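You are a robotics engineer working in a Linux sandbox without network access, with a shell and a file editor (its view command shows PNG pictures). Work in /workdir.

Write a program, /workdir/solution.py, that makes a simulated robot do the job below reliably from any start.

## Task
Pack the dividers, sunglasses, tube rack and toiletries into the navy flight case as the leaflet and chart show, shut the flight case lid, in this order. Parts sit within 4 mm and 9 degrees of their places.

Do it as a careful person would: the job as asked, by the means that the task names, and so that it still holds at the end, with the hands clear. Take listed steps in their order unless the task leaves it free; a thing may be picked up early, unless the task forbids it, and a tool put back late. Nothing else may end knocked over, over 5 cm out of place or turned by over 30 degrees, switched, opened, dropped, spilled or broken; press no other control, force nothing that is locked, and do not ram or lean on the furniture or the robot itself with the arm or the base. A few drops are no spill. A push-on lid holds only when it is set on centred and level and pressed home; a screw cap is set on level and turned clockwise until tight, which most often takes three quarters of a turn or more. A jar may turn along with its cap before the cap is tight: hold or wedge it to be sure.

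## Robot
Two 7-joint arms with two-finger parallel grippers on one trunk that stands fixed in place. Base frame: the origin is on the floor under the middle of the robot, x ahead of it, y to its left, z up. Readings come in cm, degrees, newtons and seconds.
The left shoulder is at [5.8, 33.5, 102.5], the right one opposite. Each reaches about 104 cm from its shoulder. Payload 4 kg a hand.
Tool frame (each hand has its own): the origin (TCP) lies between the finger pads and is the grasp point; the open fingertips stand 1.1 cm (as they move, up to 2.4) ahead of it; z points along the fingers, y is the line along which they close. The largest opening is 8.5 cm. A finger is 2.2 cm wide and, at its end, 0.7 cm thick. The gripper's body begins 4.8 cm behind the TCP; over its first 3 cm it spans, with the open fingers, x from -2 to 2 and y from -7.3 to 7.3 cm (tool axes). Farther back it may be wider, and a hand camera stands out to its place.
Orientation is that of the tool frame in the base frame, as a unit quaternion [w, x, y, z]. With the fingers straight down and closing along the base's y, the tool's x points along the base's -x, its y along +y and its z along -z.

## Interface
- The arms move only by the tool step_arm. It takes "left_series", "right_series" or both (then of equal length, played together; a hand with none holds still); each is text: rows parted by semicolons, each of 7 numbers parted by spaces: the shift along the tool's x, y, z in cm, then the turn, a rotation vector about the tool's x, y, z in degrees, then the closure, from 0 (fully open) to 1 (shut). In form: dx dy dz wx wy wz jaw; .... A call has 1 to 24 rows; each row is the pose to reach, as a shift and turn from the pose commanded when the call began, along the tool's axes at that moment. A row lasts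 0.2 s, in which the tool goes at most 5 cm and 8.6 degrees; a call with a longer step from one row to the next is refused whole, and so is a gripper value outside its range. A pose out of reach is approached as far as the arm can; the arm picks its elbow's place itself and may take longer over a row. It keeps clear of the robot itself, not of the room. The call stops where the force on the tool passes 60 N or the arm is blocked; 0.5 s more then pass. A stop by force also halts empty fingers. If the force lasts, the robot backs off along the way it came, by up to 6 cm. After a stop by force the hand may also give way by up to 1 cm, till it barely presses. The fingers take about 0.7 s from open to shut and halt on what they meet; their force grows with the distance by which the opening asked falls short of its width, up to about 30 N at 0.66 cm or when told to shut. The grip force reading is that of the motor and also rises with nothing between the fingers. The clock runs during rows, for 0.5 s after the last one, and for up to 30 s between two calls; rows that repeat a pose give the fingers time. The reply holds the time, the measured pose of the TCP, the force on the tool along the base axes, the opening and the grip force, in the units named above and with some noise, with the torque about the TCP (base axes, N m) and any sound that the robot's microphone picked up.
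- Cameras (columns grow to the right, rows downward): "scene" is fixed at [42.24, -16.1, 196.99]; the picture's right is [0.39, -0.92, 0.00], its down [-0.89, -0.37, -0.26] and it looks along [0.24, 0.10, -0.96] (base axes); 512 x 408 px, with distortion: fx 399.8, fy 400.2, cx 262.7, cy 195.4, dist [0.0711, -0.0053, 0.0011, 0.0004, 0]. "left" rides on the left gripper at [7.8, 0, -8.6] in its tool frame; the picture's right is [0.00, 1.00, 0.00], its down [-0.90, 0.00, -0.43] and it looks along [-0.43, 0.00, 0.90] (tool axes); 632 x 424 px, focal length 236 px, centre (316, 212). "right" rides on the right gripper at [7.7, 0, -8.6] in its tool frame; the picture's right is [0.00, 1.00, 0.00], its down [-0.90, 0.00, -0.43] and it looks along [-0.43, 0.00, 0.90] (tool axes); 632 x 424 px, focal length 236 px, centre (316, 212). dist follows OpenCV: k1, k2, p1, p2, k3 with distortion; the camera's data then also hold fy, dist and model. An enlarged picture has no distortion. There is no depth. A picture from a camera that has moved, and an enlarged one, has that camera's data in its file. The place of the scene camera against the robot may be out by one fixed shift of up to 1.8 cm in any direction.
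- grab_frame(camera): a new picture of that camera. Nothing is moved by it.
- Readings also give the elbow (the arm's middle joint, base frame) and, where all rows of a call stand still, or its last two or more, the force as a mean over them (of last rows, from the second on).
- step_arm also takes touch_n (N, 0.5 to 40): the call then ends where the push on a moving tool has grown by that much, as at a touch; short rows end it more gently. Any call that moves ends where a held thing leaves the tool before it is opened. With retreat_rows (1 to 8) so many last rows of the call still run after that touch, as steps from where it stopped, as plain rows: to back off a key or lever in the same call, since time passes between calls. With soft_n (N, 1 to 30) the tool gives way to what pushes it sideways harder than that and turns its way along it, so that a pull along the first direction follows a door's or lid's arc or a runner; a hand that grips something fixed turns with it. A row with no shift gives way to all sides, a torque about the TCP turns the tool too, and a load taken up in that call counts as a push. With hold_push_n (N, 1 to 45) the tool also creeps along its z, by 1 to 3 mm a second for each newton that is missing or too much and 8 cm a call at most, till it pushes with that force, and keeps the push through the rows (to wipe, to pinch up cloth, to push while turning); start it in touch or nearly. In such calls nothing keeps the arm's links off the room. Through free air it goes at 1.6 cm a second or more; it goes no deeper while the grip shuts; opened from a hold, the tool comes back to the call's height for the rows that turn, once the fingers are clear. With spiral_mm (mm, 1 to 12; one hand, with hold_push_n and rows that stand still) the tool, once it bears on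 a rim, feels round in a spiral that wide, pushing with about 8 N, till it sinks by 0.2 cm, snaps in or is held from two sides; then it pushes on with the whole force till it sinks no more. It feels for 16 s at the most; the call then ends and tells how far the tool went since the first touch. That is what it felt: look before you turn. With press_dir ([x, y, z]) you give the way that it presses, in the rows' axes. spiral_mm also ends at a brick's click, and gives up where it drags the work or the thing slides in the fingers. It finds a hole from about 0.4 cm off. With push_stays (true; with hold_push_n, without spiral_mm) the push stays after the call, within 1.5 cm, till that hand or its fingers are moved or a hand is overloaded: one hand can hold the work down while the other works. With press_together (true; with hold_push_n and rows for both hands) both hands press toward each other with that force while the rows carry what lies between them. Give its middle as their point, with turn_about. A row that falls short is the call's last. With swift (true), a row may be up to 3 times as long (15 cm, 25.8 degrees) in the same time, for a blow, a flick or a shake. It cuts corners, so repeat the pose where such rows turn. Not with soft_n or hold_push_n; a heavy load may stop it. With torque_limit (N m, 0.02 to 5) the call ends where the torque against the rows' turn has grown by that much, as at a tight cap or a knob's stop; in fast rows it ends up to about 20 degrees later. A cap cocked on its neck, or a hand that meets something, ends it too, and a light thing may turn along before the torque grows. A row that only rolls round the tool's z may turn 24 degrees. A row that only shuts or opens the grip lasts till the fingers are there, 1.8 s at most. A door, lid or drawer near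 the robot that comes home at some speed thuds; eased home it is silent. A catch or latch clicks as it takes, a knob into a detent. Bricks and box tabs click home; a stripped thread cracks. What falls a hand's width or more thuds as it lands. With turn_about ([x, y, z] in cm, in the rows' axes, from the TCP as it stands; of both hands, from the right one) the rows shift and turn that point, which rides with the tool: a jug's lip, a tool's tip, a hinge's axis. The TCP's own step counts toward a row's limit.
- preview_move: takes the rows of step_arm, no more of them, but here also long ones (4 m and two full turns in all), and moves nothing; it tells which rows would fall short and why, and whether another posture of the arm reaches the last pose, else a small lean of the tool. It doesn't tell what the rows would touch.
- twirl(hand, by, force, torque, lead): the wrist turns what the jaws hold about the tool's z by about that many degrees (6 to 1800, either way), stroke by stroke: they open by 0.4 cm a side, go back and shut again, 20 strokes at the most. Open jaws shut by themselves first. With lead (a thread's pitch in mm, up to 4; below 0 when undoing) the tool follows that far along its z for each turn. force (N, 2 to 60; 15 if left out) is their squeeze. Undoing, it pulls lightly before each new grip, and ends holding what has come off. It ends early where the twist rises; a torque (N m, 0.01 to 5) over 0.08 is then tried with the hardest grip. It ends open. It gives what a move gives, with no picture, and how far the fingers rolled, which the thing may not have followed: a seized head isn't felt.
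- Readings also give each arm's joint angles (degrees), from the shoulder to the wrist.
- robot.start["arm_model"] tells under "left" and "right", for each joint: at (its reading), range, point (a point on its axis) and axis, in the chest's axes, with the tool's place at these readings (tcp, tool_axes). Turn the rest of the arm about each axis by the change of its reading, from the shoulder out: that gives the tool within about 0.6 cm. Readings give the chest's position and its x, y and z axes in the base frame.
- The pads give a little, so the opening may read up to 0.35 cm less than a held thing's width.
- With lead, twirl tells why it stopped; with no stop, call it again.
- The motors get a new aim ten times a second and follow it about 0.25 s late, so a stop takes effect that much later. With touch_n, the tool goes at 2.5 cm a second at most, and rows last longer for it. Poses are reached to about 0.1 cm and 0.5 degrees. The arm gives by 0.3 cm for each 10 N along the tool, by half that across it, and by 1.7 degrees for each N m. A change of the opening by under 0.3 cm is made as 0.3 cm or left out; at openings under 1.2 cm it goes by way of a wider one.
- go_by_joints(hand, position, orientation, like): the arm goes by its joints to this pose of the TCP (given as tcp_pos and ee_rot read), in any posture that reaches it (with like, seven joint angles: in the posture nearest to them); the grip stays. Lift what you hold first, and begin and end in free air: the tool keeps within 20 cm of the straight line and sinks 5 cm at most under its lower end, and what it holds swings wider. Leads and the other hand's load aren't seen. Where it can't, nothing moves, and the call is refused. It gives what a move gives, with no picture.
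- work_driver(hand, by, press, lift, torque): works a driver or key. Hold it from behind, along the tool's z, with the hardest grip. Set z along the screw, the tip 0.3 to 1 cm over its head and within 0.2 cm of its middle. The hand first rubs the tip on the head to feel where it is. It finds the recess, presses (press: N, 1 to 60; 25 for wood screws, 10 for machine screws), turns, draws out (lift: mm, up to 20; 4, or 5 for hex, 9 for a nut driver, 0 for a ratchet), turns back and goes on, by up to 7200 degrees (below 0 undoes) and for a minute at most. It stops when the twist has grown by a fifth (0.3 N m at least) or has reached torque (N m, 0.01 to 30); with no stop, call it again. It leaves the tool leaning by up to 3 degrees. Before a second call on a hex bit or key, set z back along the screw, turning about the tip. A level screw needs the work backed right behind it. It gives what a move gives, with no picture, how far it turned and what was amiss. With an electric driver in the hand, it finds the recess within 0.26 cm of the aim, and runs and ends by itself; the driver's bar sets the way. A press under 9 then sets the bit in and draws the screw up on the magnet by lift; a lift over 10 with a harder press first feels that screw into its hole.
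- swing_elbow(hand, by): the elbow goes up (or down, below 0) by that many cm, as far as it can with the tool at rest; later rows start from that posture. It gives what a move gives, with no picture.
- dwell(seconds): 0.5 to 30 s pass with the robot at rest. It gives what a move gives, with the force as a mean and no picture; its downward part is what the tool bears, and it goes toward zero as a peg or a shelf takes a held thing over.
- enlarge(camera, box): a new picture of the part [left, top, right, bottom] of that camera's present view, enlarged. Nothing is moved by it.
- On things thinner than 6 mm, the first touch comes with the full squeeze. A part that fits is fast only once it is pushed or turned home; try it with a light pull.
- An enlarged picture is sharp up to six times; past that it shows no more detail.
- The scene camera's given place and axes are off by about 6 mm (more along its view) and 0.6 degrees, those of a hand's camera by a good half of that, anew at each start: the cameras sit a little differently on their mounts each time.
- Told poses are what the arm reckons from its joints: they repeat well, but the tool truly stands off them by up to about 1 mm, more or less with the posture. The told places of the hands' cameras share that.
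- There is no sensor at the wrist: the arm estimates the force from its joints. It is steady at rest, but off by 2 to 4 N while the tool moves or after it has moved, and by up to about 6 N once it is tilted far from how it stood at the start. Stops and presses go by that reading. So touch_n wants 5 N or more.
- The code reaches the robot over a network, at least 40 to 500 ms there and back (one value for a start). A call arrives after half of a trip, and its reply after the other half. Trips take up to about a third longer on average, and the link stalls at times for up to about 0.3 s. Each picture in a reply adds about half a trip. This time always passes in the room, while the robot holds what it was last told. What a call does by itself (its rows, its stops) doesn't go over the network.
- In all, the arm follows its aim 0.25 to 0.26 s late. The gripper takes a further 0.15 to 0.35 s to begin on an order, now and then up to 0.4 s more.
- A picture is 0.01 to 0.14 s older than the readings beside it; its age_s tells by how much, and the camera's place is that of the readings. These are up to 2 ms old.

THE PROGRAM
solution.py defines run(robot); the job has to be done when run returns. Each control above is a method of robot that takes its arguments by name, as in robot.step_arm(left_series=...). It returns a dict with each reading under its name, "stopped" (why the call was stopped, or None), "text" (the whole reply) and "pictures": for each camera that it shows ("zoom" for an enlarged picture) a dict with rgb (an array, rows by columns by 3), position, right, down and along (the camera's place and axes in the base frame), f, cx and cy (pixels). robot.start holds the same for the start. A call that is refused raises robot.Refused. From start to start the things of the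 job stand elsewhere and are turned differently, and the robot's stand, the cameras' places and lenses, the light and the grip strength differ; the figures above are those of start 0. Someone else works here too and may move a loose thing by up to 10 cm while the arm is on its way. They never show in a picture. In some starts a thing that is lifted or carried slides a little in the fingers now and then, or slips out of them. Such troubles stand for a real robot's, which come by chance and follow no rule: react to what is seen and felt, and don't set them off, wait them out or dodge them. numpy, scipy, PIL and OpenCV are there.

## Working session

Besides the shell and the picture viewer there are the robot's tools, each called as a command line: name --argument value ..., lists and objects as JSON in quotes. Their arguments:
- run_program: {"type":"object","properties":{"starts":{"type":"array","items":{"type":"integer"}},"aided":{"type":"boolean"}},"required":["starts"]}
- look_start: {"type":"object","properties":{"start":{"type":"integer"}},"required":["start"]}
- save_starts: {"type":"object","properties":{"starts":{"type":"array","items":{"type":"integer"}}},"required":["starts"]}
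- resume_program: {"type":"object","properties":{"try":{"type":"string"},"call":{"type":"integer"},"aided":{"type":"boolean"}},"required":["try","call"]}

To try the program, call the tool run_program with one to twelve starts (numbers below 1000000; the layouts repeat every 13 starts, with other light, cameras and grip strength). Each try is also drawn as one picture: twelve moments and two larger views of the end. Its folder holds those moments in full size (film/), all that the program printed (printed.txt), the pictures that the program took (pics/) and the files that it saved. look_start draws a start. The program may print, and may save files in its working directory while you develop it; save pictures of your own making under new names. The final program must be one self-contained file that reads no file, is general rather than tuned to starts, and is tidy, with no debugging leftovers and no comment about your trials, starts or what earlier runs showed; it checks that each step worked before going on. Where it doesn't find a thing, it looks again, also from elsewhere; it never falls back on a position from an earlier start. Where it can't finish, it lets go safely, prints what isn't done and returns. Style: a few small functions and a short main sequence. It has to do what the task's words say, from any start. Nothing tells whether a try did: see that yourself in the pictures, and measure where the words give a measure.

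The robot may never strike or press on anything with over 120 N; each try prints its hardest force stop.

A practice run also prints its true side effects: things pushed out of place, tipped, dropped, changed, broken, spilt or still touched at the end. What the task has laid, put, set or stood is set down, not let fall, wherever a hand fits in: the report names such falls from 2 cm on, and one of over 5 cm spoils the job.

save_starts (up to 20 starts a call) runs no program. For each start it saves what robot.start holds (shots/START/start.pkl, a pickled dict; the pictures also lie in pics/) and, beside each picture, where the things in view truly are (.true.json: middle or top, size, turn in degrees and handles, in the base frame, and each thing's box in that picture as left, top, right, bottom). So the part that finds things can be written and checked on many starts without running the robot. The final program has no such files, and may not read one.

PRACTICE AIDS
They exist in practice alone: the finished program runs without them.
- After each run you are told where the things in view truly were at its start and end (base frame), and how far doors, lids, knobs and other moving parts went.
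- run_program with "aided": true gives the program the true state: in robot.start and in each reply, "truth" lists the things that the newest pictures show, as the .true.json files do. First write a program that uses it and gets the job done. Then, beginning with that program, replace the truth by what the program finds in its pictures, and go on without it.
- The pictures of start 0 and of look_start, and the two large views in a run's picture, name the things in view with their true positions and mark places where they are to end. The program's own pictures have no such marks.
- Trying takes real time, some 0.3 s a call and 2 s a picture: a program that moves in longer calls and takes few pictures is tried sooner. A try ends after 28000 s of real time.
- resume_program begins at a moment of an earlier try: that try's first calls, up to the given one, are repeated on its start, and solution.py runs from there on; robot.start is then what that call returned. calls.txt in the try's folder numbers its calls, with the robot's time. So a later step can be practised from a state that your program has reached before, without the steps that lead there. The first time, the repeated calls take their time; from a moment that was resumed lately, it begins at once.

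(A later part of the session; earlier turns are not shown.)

run_program --starts '[1]'

```text
start 1: the program ran to its end; ended at 184 s after 70 calls; force stops 0; side effects: none; picture: runs/015_start1/film.png
truly, at the start (base frame, cm): tan divider middle [56.9, 46.7, 76.1], turned -96.0 degrees; tan divider middle [62.0, 46.1, 76.1], turned -96.0 degrees; tan divider middle [67.2, 45.6, 76.1], turned -96.0 degrees; folded white sunglasses middle [77.2, 35.7, 76.9], turned 16.0 degrees; folded green sunglasses middle [52.2, 25.2, 76.5], turned -63.0 degrees; folded yellow sunglasses middle [88.2, 46.5, 75.0], turned 81.0 degrees; cream tube rack middle [74.7, -7.0, 76.0], turned -92.0 degrees; sun cream tube middle [81.4, -15.9, 78.4], turned 100.0 degrees; night cream tube middle [75.2, -20.4, 78.1], turned -128.0 degrees; foot cream tube middle [87.8, -9.4, 78.4], turned 21.0 degrees; face wash tube middle [65.8, -27.4, 78.1], turned 156.0 degrees; hand gel bottle middle [60.3, -18.2, 77.7], turned 128.0 degrees; perfume roller middle [67.7, -18.1, 77.6], turned -15.0 degrees; lip balm stick middle [80.1, -25.3, 77.2], turned -101.0 degrees; eye drop bottle middle [76.5, -35.8, 77.0], turned -83.0 degrees; mint tin middle [53.5, 7.6, 75.3], turned 1.0 degrees
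truly, at the end (base frame, cm): tan divider middle [56.8, 46.7, 76.1], turned -96.0 degrees; tan divider middle [62.0, 46.1, 76.1], turned -96.0 degrees; tan divider middle [67.1, 45.6, 76.1], turned -96.0 degrees; folded white sunglasses middle [77.1, 35.7, 76.9], turned 16.0 degrees; folded green sunglasses middle [52.2, 25.2, 76.5], turned -63.0 degrees; folded yellow sunglasses middle [88.7, 46.3, 75.0], turned 94.0 degrees; cream tube rack middle [74.7, -7.0, 76.0], turned -92.0 degrees; sun cream tube middle [81.4, -15.9, 78.4], turned 100.0 degrees; night cream tube middle [75.2, -20.4, 78.1], turned -128.0 degrees; foot cream tube middle [87.8, -9.4, 78.4], turned 21.0 degrees; face wash tube middle [65.8, -27.4, 78.1], turned 156.0 degrees; hand gel bottle middle [60.3, -18.2, 77.7], turned 128.0 degrees; perfume roller middle [67.7, -18.1, 77.6], turned -15.0 degrees; lip balm stick middle [80.1, -25.3, 77.2], turned -101.0 degrees; eye drop bottle middle [76.5, -35.8, 77.0], turned -83.0 degrees; mint tin middle [53.5, 7.6, 75.3], turned 1.0 degrees
[[ 0.16 -0.03  0.99 85.71]
 [ 0.99  0.01 -0.16 46.77]
 [-0.    1.    0.03 74.86]]
0 3.7 tip height 2.23 [0.6 0.  2.3]
1.3 1.2 tip height 0.74 [ 2.7 -0.1  0.8]
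0 0.6 tip height 0.82 [ 2.4 -0.5  1.9]
-1.5 1.2 tip height 0.77 [1.6 0.9 1.4]
[-0.01  0.01 -0.04  0.04  0.07  0.04]
width 1.01 [ 2.8 -1.   2.1]
width 0.0 stopped in row 9 (left hand): the held thing left the tool; the commanded pose is now the measured one
55 (np.float64(0.46), np.float64(54.3)) ['3.03 times; it has an f, cx and cy of its own', {}]
50 (np.float64(0.46), np.float64(49.2)) ['3.02 times; it has an f, cx and cy of its own', {}]
45 (np.float64(0.2), np.float64(34.1)) ['3.02 times; it has an f, cx and cy of its own', {}]
lost the tab
down (np.float64(0.55), np.float64(0.4))
6 [0.01 0.02 0.4 ] [-0.5 -0.6  1.7] ["stopped in row 17 (left hand): the force on the tool changed by as much as was asked; the commanded pose now lies on the row's line, as far along as the tool got", {}]
12 [-0.01  0.02  0.41] [-1.1 -1.   1.8] ["stopped in row 9 (left hand): the force on the tool changed by as much as was asked; the commanded pose now lies on the row's line, as far along as the tool got", {}]
15 [-0.01  0.02  0.41] [-0.7 -0.9  1.4] ["stopped in row 12 (left hand): the force on the tool changed by as much as was asked; the commanded pose now lies on the row's line, as far along as the tool got", {}]
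pressed (np.float64(0.55), np.float64(0.4))
```

```bash
cd /workdir/runs; grep -A22 "^tube rack" 012_start0/printed_full.txt | cut -c1-260 | head -16; grep -A14 "^tube rack" 012_start10/printed_full.txt | cut -c1-200 | head -14; cd ../dev; python show.py 012_0 5 6 7 8 2>&1 | tail -3
```

```text
tube rack right grip [0. 0. 3.] 0.72 t8 h-3 r175 cost 0.22 opening 4.2
  confirm 0.88 244.98 [ 0.05 -0.14 -0.1  -0.15  0.17  0.05] #2
  gripped 0.8 of 0.72 30.1 [ 1.2  0.1 -1.7]
  askew [0.05 0.38]
  measure [  0.91 206.37] hold [ 0.04 -0.03 -0.04  0.14  0.26 -0.18] stand [-0.    0.03 -0.05] #3
  put t8 h1 r179 packing True
  measure [  0.85 233.3 ] [  0.74 334.35] hold [-0.08  0.    0.61 -0.19 -1.26 -0.04] stand [-0.03  0.09  0.06] #4
  measure [  0.86 228.37] [  0.75 265.16] hold [-0.   -0.   -0.01 -0.07 -0.11  0.04] stand [ 0.03  0.03 -0.01] #5
  miss [-0.06  0.06 -0.07 -0.03  0.16 -0.41]
  measure [  0.85 231.98] [  0.75 265.14] hold [ 0.01 -0.    0.01  0.09  0.1  -0.01] stand [-0.02 -0.02  0.01] #6
  miss [ 0.01 -0.08  0.02 -0.45 -0.12  0.08]
  measure [  0.86 228.79] [  0.75 263.34] hold [ 0.    0.    0.02  0.12  0.12 -0.04] stand [-0.06 -0.    0.02] #7
  miss [ 0.11 -0.01  0.05  0.06 -0.04  0.11]
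  down False [ 0.08  0.05  2.13 -0.18 -0.3  -0.01] [ 0.5  1.2 -1.7]
  spiral [ 0.21 -0.11  1.63  0.41 -1.34 -0.32] stopped in row 4 (right hand): it sank and bears again, or is held from two sides; the commanded pose is now the measured one ["right joints allow a turn about the tool's z of: [350.0, -40.0]", 'the right tool wen
  down False [ 0.2  -0.09  1.63  0.4  -1.22 -0.2 ] [ 0.   1.8 -0.3]
tube rack right grip [0. 0. 3.] 0.72 t0 h-77 r0 cost 0.04 opening 4.2
  confirm 0.88 266.45 [-0.01 -0.04 -0.07  0.01  0.11 -0.03] #2
  gripped 0.79 of 0.72 20.7 [-1.8 -0.4 -0.5]
  askew [0.02 0.45]
  measure [  0.92 226.78] hold [ 0.01 -0.01 -0.03 -0.07 -0.07 -0.02] stand [-0.   -0.01  0.01] #3
  put t0 h-145 r-179 packing True
  measure [  0.87 226.93] [  0.73 360.39] hold [-0.01 -0.   -0.01  0.07 -0.12  0.05] stand [-0.02  0.07  0.05] #4
  measure [  0.87 220.94] [  0.72 265.8 ] hold [ 0.   -0.    0.01  0.01 -0.04 -0.01] stand [ 0.05 -0.03  0.02] #5
  miss [-0.01  0.04 -0.06 -0.05  0.1   0.08]
  measure [  0.87 220.63] [  0.73 263.64] hold [ 0.   -0.    0.01 -0.03  0.07 -0.02] stand [ 0.02 -0.02  0.05] #6
  miss [-0.02 -0.01  0.02 -0.02  0.09  0.07]
  down True [-0.02  0.08  0.    0.25  0.02 -0.29] [-2.6  0.5  2.2]
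  confirm 0.8 185.21 [-0.04  0.08  0.02 -0.07  0.   -0.23] #7
  rests [ -0.04   0.08   0.02  -0.     0.05 179.77]
```

View /workdir/v/a.png

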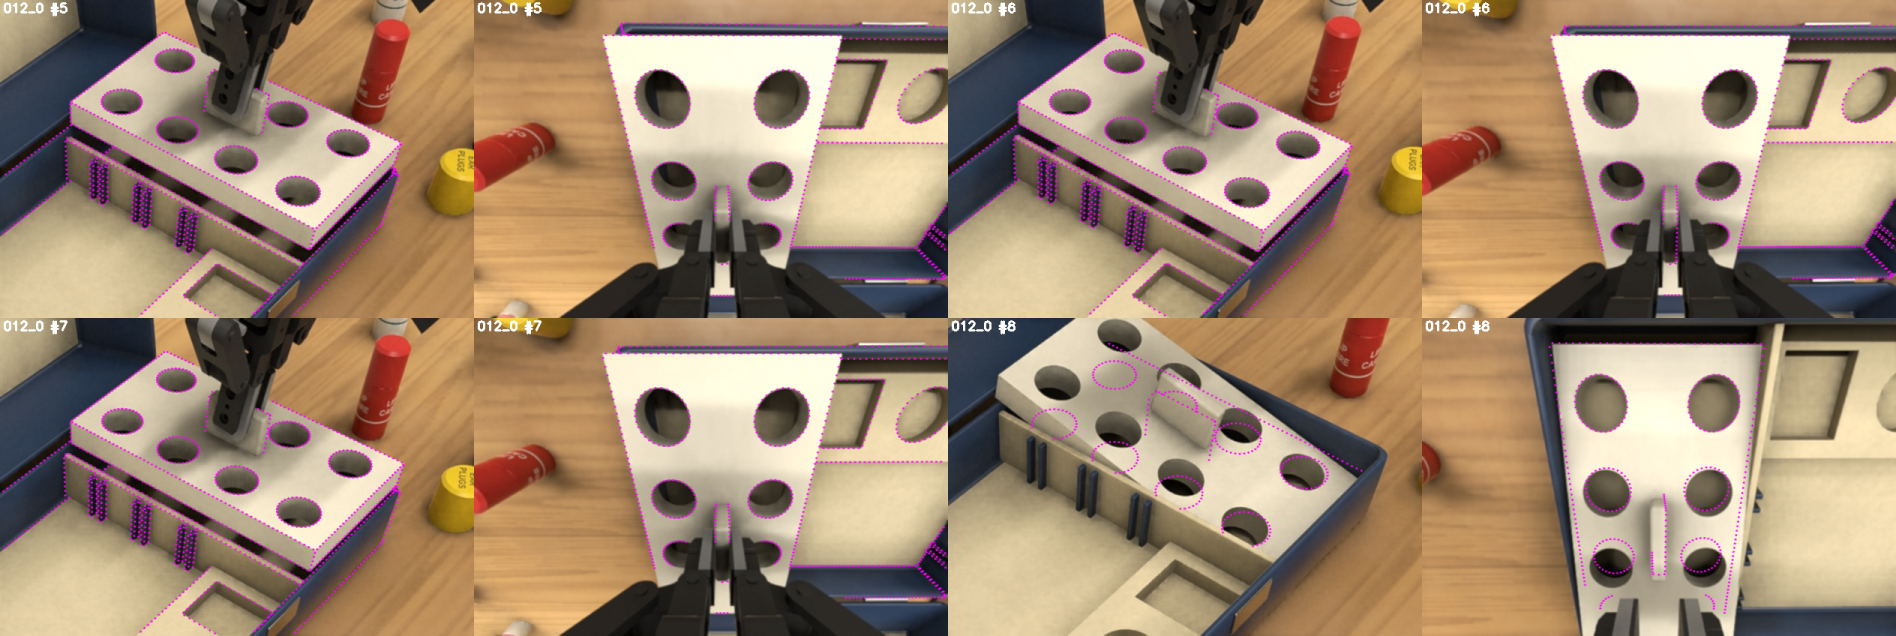

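```bash
cd /workdir/src; wc -l *.py; cat a_geometry.py b_colours.py b_shapes.py
```

```text
  226 a_geometry.py
    6 b_colours.py
  201 b_shapes.py
  271 c_vision.py
   64 d_parts.py
  134 e_arm.py
  214 f_plan.py
  170 g_bench.py
  145 h_work.py
 1431 total
"""Packs the flight case as its leaflet and chart show, then shuts the lid.

Lengths are in cm and angles in degrees; a pose is a 4 x 4 matrix. Things are found by their
colours in the hand cameras' pictures and measured by fitting their shapes to the edges there.
"""
import itertools
from functools import cached_property, lru_cache

import cv2
import numpy as np
from scipy.linalg import block_diag
from scipy.spatial import ConvexHull
from scipy.spatial.transform import Rotation


class Trouble(Exception):
    """A step did not go as it should."""


# ---------------------------------------------------------------- geometry

UP = np.array([0.0, 0.0, 1.0])


def turn(axis, degrees):
    c, s = np.cos(np.radians(degrees)), np.sin(np.radians(degrees))
    return np.array({"x": [[1, 0, 0], [0, c, -s], [0, s, c]], "y": [[c, 0, s], [0, 1, 0], [-s, 0, c]],
                     "z": [[c, -s, 0], [s, c, 0], [0, 0, 1]]}[axis])


def pose(place=(0, 0, 0), axes=np.eye(3)):
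    T = np.eye(4)
    T[:3, :3], T[:3, 3] = axes, place
    return T


def inv(T):
    return pose(-T[:3, 3] @ T[:3, :3], T[:3, :3].T)


def apply(T, points):
    return np.asarray(points) @ T[:3, :3].T + T[:3, 3]


def shifted(T, by):
    return pose(by) @ T


def raised(T, by):
    return shifted(T, by * UP)


def unit(v):
    return v / (np.linalg.norm(v, axis=-1, keepdims=True) + 1e-12)


def rotvec(axes):
    return Rotation.from_matrix(axes).as_rotvec(degrees=True)


def nudged(T, step):
    """T shifted by step[:3] and turned about its own origin by the rotation vector step[3:]."""
    return pose(T[:3, 3] + step[:3], Rotation.from_rotvec(step[3:], degrees=True).as_matrix() @ T[:3, :3])


def offset(T, to):
    """The step that nudges T to the other pose."""
    return np.r_[to[:3, 3] - T[:3, 3], rotvec(to[:3, :3] @ T[:3, :3].T)]


def apart(T, to):
    """Distance and angle between two poses."""
    return np.linalg.norm(offset(T, to).reshape(2, 3), axis=1)


def between(T, to, count):
    step = offset(T, to)
    return [nudged(T, step * k / count) for k in range(1, count + 1)]


# A block is a box or a cylinder about its z, as five rows: three axes, centre, half sizes.
# A cylinder's second half size is 0. A body is an array of blocks.
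NOTHING = np.zeros((0, 5, 3))


def block(x0, x1, y0, y1, z0, z1):
    low, high = np.array([x0, y0, z0]), np.array([x1, y1, z1])
    return np.vstack([np.eye(3), (low + high) / 2, abs(high - low) / 2])[None]


def drum(radius, z0, z1):
    return block(-radius, radius, 0, 0, z0, z1)


def along(section, start, end, beyond=0.0):
    """A block's section, drawn out from one point to another with its x kept as near to x as may be."""
    start, end = np.array(start, float), np.array(end, float)
    z = unit(end - start)
    y = unit(np.cross(z, [1, 1e-6, 0]))
    half = [*section[0, 4, :2], np.linalg.norm(end - start) / 2 + beyond]
    return np.array([[np.cross(y, z), y, z, (start + end) / 2, half]])


def moved(T, body):
    out = body.copy()
    out[:, :4] = body[:, :4] @ T[:3, :3].T
    out[:, 3] += T[:3, 3]
    return out


def extent(body, lines):
    """How far each block reaches from its centre along each of its lines."""
    c, half = abs(lines @ body[:, :3].transpose(0, 2, 1)), body[:, None, 4]
    across = np.where(half[..., 1] == 0, half[..., 0] * np.hypot(c[..., 0], c[..., 1]), (c * half)[..., :2].sum(-1))
    return across + c[..., 2] * half[..., 2]


def gaps(body, others, far=3.0):
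    """The gap from each block of a body to the nearest of the others; below 0 they overlap."""
    out = np.full(len(body), far)
    half = np.where(others[:, 4] == 0, others[:, 4, :1], others[:, 4])
    local = np.einsum("jab,ijb->ija", others[:, :3], body[:, None, 3] - others[:, 3])
    rough = np.linalg.norm(np.maximum(abs(local) - half, 0), axis=2) - np.linalg.norm(body[:, 4], axis=1)[:, None]
    i, j = np.nonzero(rough < far)
    a, b = body[i], others[j]
    way = (b[:, 3] - a[:, 3])[:, None]
    crossed = np.cross(a[:, :3, None], b[:, None, :3]).reshape(-1, 9, 3)
    radial = [np.cross(c[:, 2:3], np.cross(way, c[:, 2:3])) for c in (a, b)]
    lines = unit(np.concatenate([a[:, :3], b[:, :3], unit(crossed + 1e-6), *radial], 1) + 1e-9)
    np.minimum.at(out, i, (abs((lines * way).sum(2)) - extent(a, lines) - extent(b, lines)).max(1))
    return out


def first_hit(eye, rays, body, grown=0.0):
    """In lengths of each ray, how far from the eye it meets a block of the body."""
    half = (np.where(body[:, 4] == 0, body[:, 4, :1], body[:, 4]) + grown).T[:, :, None]
    start = np.einsum("jab,jb->aj", body[:, :3], eye - body[:, 3])[:, :, None]
    slope = 1 / (body[:, :3].transpose(1, 0, 2) @ rays.T + 1e-9)
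    middle, spread = -start * slope, half * abs(slope)
    enter, leave = (middle - spread).max(0), (middle + spread).min(0)
    return np.where((enter < leave) & (enter > 0), enter, 1e3).min(0, initial=1e3)


# ---------------------------------------------------------------- the robot's shape and reach

SIDES = {"left": 1, "right": -1}
UPPER_ARM, FOREARM, HAND, JAWS = 42.08, 31.43, 30.95, 8.5
JOINT_SIGNS = {"left": np.array([-1, 1, 1, 1, 1, 1, 1]), "right": np.array([1, 1, -1, 1, -1, 1, -1])}
JOINT_LIMITS = np.array([160, 115, 160, 138, 135, 109, 155])
FLANGE = np.diag([-1.0, -1.0, 1.0])
CAMERA = pose([7.7, 0, -8.6], turn("y", -25.5) @ turn("z", 90))


def shoulder(side):
    return np.array([6.0, 33.0 * SIDES[side], 102.48])


def fingertip(width):
    """How far ahead of the TCP the fingers end at this opening."""
    return np.sqrt(5.75 ** 2 - (width / 2 - 0.55) ** 2) - 3.3


@lru_cache(None)
def hand_body(width):
    """The hand in its tool frame; its first two blocks are the pads."""
    y, z = width / 2, fingertip(width)
    swing = np.radians(40.05 - 7.4) - np.arcsin((y - 0.55) / 5.75)
    crank = 3.06 + 3.18 * np.cos(swing), -8.35 + 3.18 * np.sin(swing)
    body = [block(-1.1, 1.1, s * y, s * (y + 0.8), z - 3.75, z) for s in (1, -1)]
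    for s in (1, -1):
        body += [block(-0.75, 0.75, s * (y + 0.5), s * (y + 1.45), z - 4.5, z - 0.55),
                 along(block(-1.95, 1.95, -0.6, 0.6, 0, 1), (0, s * 1.32, -7.75), (0, s * (y + 0.77), z - 4.45), 0.6),
                 along(block(-1.4, 1.4, -0.6, 0.6, 0, 1), (0, s * crank[0], crank[1]), (0, s * (y + 2.57), z - 5.1), 0.6),
                 block(-1.4, 1.4, s * (y + 0.5), s * (y + 2.6), z - 6.0, z - 4.1)]
    body += [block(-1.6, 1.6, -2.4, 2.4, -7, -4.8), block(-1.6, 1.6, -4.3, 4.3, -10, -6.2), drum(3.8, -15, -9.8),
             drum(4.2, -HAND, -15), block(3, 7.8, -4.6, 4.6, -18.5, -14.6), block(-5.8, -3, -1.7, 1.7, -12.1, -8.3),
             moved(CAMERA, block(-1.3, 1.3, -1.3, 1.3, -2.7, -0.3))]
    return np.concatenate(body)


def tool_axes(tilt, heading, roll):
    """Fingers tilted from straight down toward a heading, with the camera's side toward the heading roll."""
    return turn("z", heading) @ turn("y", -tilt) @ turn("z", roll - heading) @ np.diag([1.0, -1.0, -1.0])


def arm_chain(side, joints):
    """The tool's pose and the forearm's body at these joint angles."""
    q = joints * JOINT_SIGNS[side]
    upper = turn("z", q[0]) @ turn("y", q[1])
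    fore = upper @ turn("z", q[2]) @ turn("y", q[3])
    tool = fore @ turn("z", q[4]) @ turn("y", q[5]) @ turn("z", q[6]) @ FLANGE
    elbow = shoulder(side) + UPPER_ARM * upper[:, 2]
    wrist = elbow + FOREARM * fore[:, 2]
    hinge = (fore @ turn("z", q[4]))[:, 1]
    links = [along(drum(5.0, 0, 1), elbow, wrist, 3.0), along(drum(4.0, 0, 1), wrist - 5.5 * hinge, wrist + 5.5 * hinge)]
    return pose(wrist + HAND * tool[:, 2], tool), np.concatenate(links)


def stretch(side, T):
    return np.linalg.norm(T[..., :3, 3] - HAND * T[..., :3, 2] - shoulder(side), axis=-1)


def posture(side, T):
    """Joint angles for a tool pose with the elbow up and a little outward, or None."""
    reach = T[:3, 3] - HAND * T[:3, 2] - shoulder(side)
    length = np.linalg.norm(reach)
    if not 28 < length < 73.1:
        return None
    line = reach / length
    foot = (UPPER_ARM ** 2 - FOREARM ** 2 + length ** 2) / (2 * length)
    up = unit(UP - line * line[2])
    out = np.cross(up, line) * SIDES[side]
    for swing in np.radians([25, 40, 12, 55]):
        elbow = line * foot + np.sqrt(UPPER_ARM ** 2 - foot ** 2) * (np.cos(swing) * up + np.sin(swing) * out)
        q, frame = [], np.eye(3)
        for link in (elbow, reach - elbow, T[:3, 2]):
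            x, y, z = unit(link) @ frame
            q += [np.degrees(np.arctan2(y, x)), np.degrees(np.arctan2(np.hypot(x, y), z))]
            frame = frame @ turn("z", q[-2]) @ turn("y", q[-1])
        roll = frame.T @ T[:3, :3] @ FLANGE
        q = np.r_[q, np.degrees(np.arctan2(roll[1, 0], roll[0, 0]))]
        if abs(q[4]) > 120:
            q = (q * [1, 1, 1, 1, 1, -1, 1] + [180, 180, 180, 180, 0, 180, 0]) % 360 - 180
        if (abs(q) < JOINT_LIMITS).all() and abs(q[5]) > 10:
            return q * JOINT_SIGNS[side]
    return None
from a_geometry import *
import pickle,os
COLOURS=['wood','shade','tray','navy','lining','lens','black','tan','white','green','yellow','orange','purple','plum','leaf','moss','pink','blue','gold','red','teal','steel','mint','grey']
def colour_odds():
    if not os.path.exists('/workdir/dev/colours.pkl'): return None
    return pickle.load(open('/workdir/dev/colours.pkl','rb'))
from a_geometry import *
from b_colours import *
# ---------------------------------------------------------------- shapes


def brick(x0, x1, y0, y1, z0, z1, bevel=0.0):
    corners = np.array(list(itertools.product((x0, x1), (y0, y1), (z0, z1))), float)
    inward = np.sign(corners.mean(0) - corners) * bevel
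    return np.vstack([corners + inward * mask for mask in 1 - np.eye(3)]) if bevel else corners


def circle(radius, z, x=0.0, y=0.0, depth=None, count=32):
    a = np.arange(count) * 2 * np.pi / count
    return np.c_[x + radius * np.cos(a), y + (depth or radius) * np.sin(a), np.full(count, z)]


def lathe(*rings):
    return np.vstack([circle(radius, z) for radius, z in rings])


def oblong(x0, x1, y0, y1, z):
    return np.array([(x0, y0, z), (x1, y0, z), (x1, y1, z), (x0, y1, z)], float)


class Shape:
    """How a thing looks: convex pieces (colour, corners) and outlines (colour, corners, normal) on its faces.

    The edges of both are sampled every step; an edge shows where it is a silhouette or a sharp fold.
    """

    def __init__(self, pieces, body, outlines=(), step=0.2):
        self.body, self.pieces = np.concatenate(body), pieces
        self.corners = np.vstack([corners for _, corners in pieces])
        self.centre = (self.corners.min(0) + self.corners.max(0)) / 2
        self.radius = np.linalg.norm(self.corners - self.centre, axis=1).max()
        hulls = [ConvexHull(corners) for _, corners in pieces]
        planes = [np.unique(hull.equations.round(5), axis=0) for hull in hulls]
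        self.planes, self.firsts = np.vstack(planes), np.cumsum([0] + [len(p) for p in planes[:-1]])
        edges = [(a, b, normal, normal, COLOURS.index(colour), -1) for colour, loop, normal in outlines
                 for a, b in zip(loop, np.roll(loop, -1, 0))]
        for k, (hull, (colour, corners)) in enumerate(zip(hulls, pieces)):
            for face, corner in np.argwhere(hull.neighbors > np.arange(hull.nsimplex)[:, None]):
                normals = hull.equations[[face, hull.neighbors[face, corner]], :3]
                if colour and normals[0] @ normals[1] < 0.9999:
                    edges.append((*corners[np.delete(hull.simplices[face], corner)], *normals, COLOURS.index(colour), k))
        a, b, n1, n2, colour, piece = map(np.array, zip(*edges))
        length = np.linalg.norm(b - a, axis=1)
        count = np.maximum(length / step, 1).astype(int)
        of = np.repeat(np.arange(len(a)), count)
        points = a[of] + (b - a)[of] * np.concatenate([(np.arange(n) + 0.5) / n for n in count])[:, None]
        alike = np.array([COLOURS.index(c) if c else -1 for c, _ in pieces]) == colour[of, None]
        sunk = self.depths(points) < np.where(alike & (piece[of, None] >= 0), 0.012, -0.03)
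        keep = ~(sunk & (piece[of, None] != np.arange(len(pieces)))).any(1)
        of = of[keep]
        self.points, self.ways, self.n1, self.n2, self.colour = points[keep], unit(b - a)[of], n1[of], n2[of], colour[of]
        self.length, self.drawn = (length / count)[of], piece[of] < 0
        self.sharp = self.drawn | ((self.n1 * self.n2).sum(1) < 0.1)

    def depths(self, points):
        """How far each point is outside each piece."""
        return np.maximum.reduceat(points @ self.planes[:, :3].T + self.planes[:, 3], self.firsts, axis=1)

    @cached_property
    def probes(self):
        """Points inside the shape for each of its colours, and points just round it."""
        margin, count = np.clip(0.11 * self.radius, 0.55, 1.6), int(min(22 * self.radius, 150))
        points = np.random.default_rng(0).uniform(self.corners.min(0) - 2 * margin, self.corners.max(0) + 2 * margin, (24000, 3))
        depths = np.vstack([self.depths(some) for some in np.split(points, 48)])
        colours = np.array([COLOURS.index(colour) for colour, _ in self.pieces])
        lens = colours == COLOURS.index("lens")
        last = (depths < 0.1 * lens)[:, ::-1].argmax(1)
        within = np.where(depths.min(1) < 0, colours[::-1][last], -1)
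        return ({colour: points[within == colour][:count] for colour in set(colours[~lens])},
                points[abs(depths.min(1) - margin) < 0.3 * margin][:count])

    def seen_from(self, eye):
        """The edge samples that show from a point, and which of them are silhouettes."""
        way = eye - self.points
        front1, front2 = (self.n1 * way).sum(1) > 0, (self.n2 * way).sum(1) > 0
        i = np.flatnonzero((front1 != front2) | (self.sharp & front1))
        here = self.points[i] @ self.planes[:, :3].T + self.planes[:, 3] + 0.025
        there = self.planes[:, :3] @ eye + self.planes[:, 3] + 0.025
        t = here / (here - there + 1e-12)
        enter = np.maximum.reduceat(np.where(here > 0, np.where(there > 0, 2, t), 0), self.firsts, axis=1)
        leave = np.minimum.reduceat(np.where(there > 0, t, 1), self.firsts, axis=1)
        i = i[~(enter < leave).any(1)]
        return i, (front1 != front2)[i]


def walls(z0, z1):
    """The four rounded walls of the case or its lid, and their blocks."""
    pieces, body = [], []
    for s in (1, -1):
        for limits, ends in (((-9.6, 9.6, s * 13.08, s * 13.48), [9.1, 99, 99]), ((s * 9.2, s * 9.6, -13.5, 13.5), [99, 13, 99])):
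            corners = np.vstack([brick(*limits, z0 + rise, z1 - rise) + inset * np.sign(brick(*limits, 0, 0).mean(0) - brick(*limits, 0, 0))
                                 for rise, inset in ((0.2, 0), (0.09, 0.03), (0.02, 0.1), (0, 0.18))])
            pieces.append(("navy", np.clip(corners, -np.array(ends), ends)))
            body.append(block(*limits, z0, z1))
    return pieces, body


FLOOR, INSERT, RIM = 0.6, 1.5, 4.0
SLOTS = (6.15, 2.55, -1.05)
HINGE, LID_OPEN = pose([9.8, 0, RIM]), 100.0


def case_shape():
    """Its x points to the hinge, its y to the left."""
    pieces, body = walls(0, RIM)
    inner = [(-9.2, 9.2, -3.09, -2.7, 0.4, 3.6), (-9.2, -3.0, -2.7, 13.1, 0.4, INSERT)]
    ribs = [(x + s * 0.27, x + s * 0.55, y, y + 0.48, 0.4, 3.4) for x in SLOTS for s in (1, -1) for y in (-2.7, 12.6)]
    pieces += [(None, brick(-9.4, 9.4, -13.3, 13.3, 0.1, FLOOR - 0.1))]
    pieces += [("lining", brick(*b)) for b in inner] + [("navy", brick(*b)) for b in ribs]
    body += [block(*b) for b in inner + [(-9.6, 9.6, -13.5, 13.5, 0, FLOOR)]]
    body += [block(x - 0.55, x + 0.55, y, y + 0.48, 0.4, 3.4) for x in SLOTS for y in (-2.7, 12.6)]
    loops = [oblong(-8.85, 8.85, -12.72, 12.72, FLOOR), circle(2.09, INSERT, -6.1, 10.4), circle(1.68, INSERT, -6.1, 5.2),
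             oblong(-8.18, -4.02, -1.79, 1.79, INSERT)]
    return Shape(pieces, body, [("lining", loop, UP) for loop in loops], 0.35)


def lid_shape():
    """Its origin is the middle of its rim, with the case's axes when shut."""
    pieces, body = walls(0, 6.95)
    pieces += [(None, brick(-9.4, 9.4, -13.3, 13.3, 6.6, 6.9)), ("tan", brick(-11.35, -9.6, -2.15, 2.15, 0.5, 1.0, 0.1))]
    body += [block(-9.6, 9.6, -13.5, 13.5, 6.4, 7.0), block(-11.35, -9.6, -2.15, 2.15, 0.5, 1.0)]
    return Shape(pieces, body, [("lining", oblong(-9.1, 9.1, -12.74, 12.74, 6.5), -UP)], 0.6)


def lid_pose(case, angle):
    return case @ HINGE @ pose(axes=turn("y", angle)) @ pose([-HINGE[0, 3], 0, 0])


def open_case_shape():
    """The case with its open lid, roughly."""
    halves = [(np.eye(4), (0, RIM), (FLOOR, RIM)), (lid_pose(np.eye(4), LID_OPEN), (0, 7), (0, 6.5))]
    return Shape([piece for T, outer, inner in halves for piece in (("navy", apply(T, brick(-9.6, 9.6, -13.5, 13.5, *outer))),
                                                                    ("lining", apply(T, brick(-8.8, 8.8, -12.7, 12.7, *inner))))], [NOTHING], step=5)


def divider_shape():
    tenons = [(s * 7.25, s * 7.8, -0.2, 0.2, 0.2, 3.0) for s in (1, -1)]
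    pieces = [("tan", brick(-7.3, 7.3, -0.55, 0.55, 0, 3.0, 0.16))] + [("tan", brick(*t)) for t in tenons]
    return Shape(pieces, [block(-7.3, 7.3, -0.55, 0.55, 0, 3.0)] + [block(*t) for t in tenons])


def sunglasses_shape(colour, roundness):
    """Folded and upright, with the lenses toward -y."""
    def oval(x, inset, *ys):
        a = (np.arange(28) + 0.5) * np.pi / 14
        c, s = (np.sign(v) * abs(v) ** roundness for v in (np.cos(a), np.sin(a)))
        return np.vstack([np.c_[x + (2.7 - inset) * c, np.full(28, y), 2.5 + (2.5 - inset) * s] for y in ys])

    pieces, body = [(colour, brick(-1, 1, -1.05, -0.48, 3.25, 3.9, 0.05))], [block(-6.87, 6.87, -1.05, 1.0, 3.0, 4.3)]
    temple = [(6.86, 4.28), (6.86, 3.35), (-1.9, 3.92), (-1.7, 3.29), (-3.75, 2.97), (-3.35, 2.32), (-5.36, 0.45), (-5.05, 0)]
    for s, y in ((1, 0.59), (-1, 0.09)):
        pieces += [(colour, np.vstack([oval(s * 3.39, 0, -0.87, -0.63), oval(s * 3.39, 0.21, -1.05, -0.45)])),
                   (colour, brick(s * 5.7, s * 6.86, -1.05, y - 0.03, 3.33, 4.25, 0.05)),
                   ("lens", oval(s * 3.39, 0.6, -1.0, -0.5)[::2])]
        pieces += [(colour, np.array([(s * x, v, z) for x, z in temple[k:k + 4] for v in (y, y + 0.41)])) for k in (0, 2, 4)]
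        body += [block(s * 0.7, s * 6.1, -1.05, -0.45, 0, 5.0), block(-s * 3.0, -s * 5.4, y, y + 0.41, 0, 3.0)]
    return Shape(pieces, body)


HOLES = [(x, y) for x in (6.6, 2.2, -2.2, -6.6) for y in (2.8, -2.8)]
RACK_TOP = 1.5


def rack_shape():
    plate, handle = (-9.1, 9.1, -4.9, 4.9, 0, RACK_TOP), (-2.0, 2.0, -0.36, 0.36, 1.3, 4.0)
    return Shape([("white", brick(*plate)), ("white", brick(*handle, 0.08))], [block(*plate), block(*handle)],
                 [("white", circle(1.28, RACK_TOP, x, y), UP) for x, y in HOLES], 0.3)


def tube_shape(colour, cap, height):
    """On its cap, with the crimp along x."""
    third = (height - 2) / 3
    rings = [circle(1.2, 2.0), circle(1.3, 2 + third, depth=0.92), circle(1.5, 2 + 2 * third, depth=0.57),
             oblong(-1.76, 1.76, -0.1, 0.1, height)]
    return Shape([(cap, lathe((1.02, 0), (1.2, 0.18), (1.2, 2.0))), (colour, np.vstack(rings))],
                 [drum(1.2, 0, 2 + third), block(-1.55, 1.55, -0.95, 0.95, 2 + third, 2 + 2 * third),
                  block(-1.75, 1.75, -0.6, 0.6, 2 + 2 * third, height)], step=0.15)


def bottle_shape(colour, cap, neck, cap_radius, height):
    shoulder_rings = [(1.2, neck - 0.35), (0.8, neck)] if cap_radius < 1.2 else [(1.2, neck)]
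    return Shape([(colour, lathe((1.1, 0), (1.2, 0.1), *shoulder_rings)),
                  (cap, lathe((cap_radius, neck), (cap_radius, height - 0.2), (cap_radius - 0.2, height)))],
                 [drum(1.2, 0, neck), drum(cap_radius, neck, height)], step=0.15)


def pot_shape(colour, label, radius, height):
    return Shape([(colour, lathe((radius - 0.1, 0), (radius, 0.1), (radius, height - 0.2), (radius - 0.2, height))),
                  (label, lathe((radius - 0.25, height - 0.6), (radius - 0.25, height - 0.04)))],
                 [drum(radius, 0, height)], [(label, circle(radius - 0.2, height), UP)] * (label != colour), 0.15)


def plug_shape():
    """With its round hole toward -x."""
    holes = [circle(0.29, 3.6, -0.8, count=12)] + [oblong(0, 0.8, y - 0.1, y + 0.1, 3.6) for y in (0.65, -0.65)]
    return Shape([("grey", brick(-2, 2, -1.7, 1.7, 0, 3.6, 0.16))], [block(-2, 2, -1.7, 1.7, 0, 3.6)],
                 [("grey", hole, UP) for hole in holes], 0.12)
```

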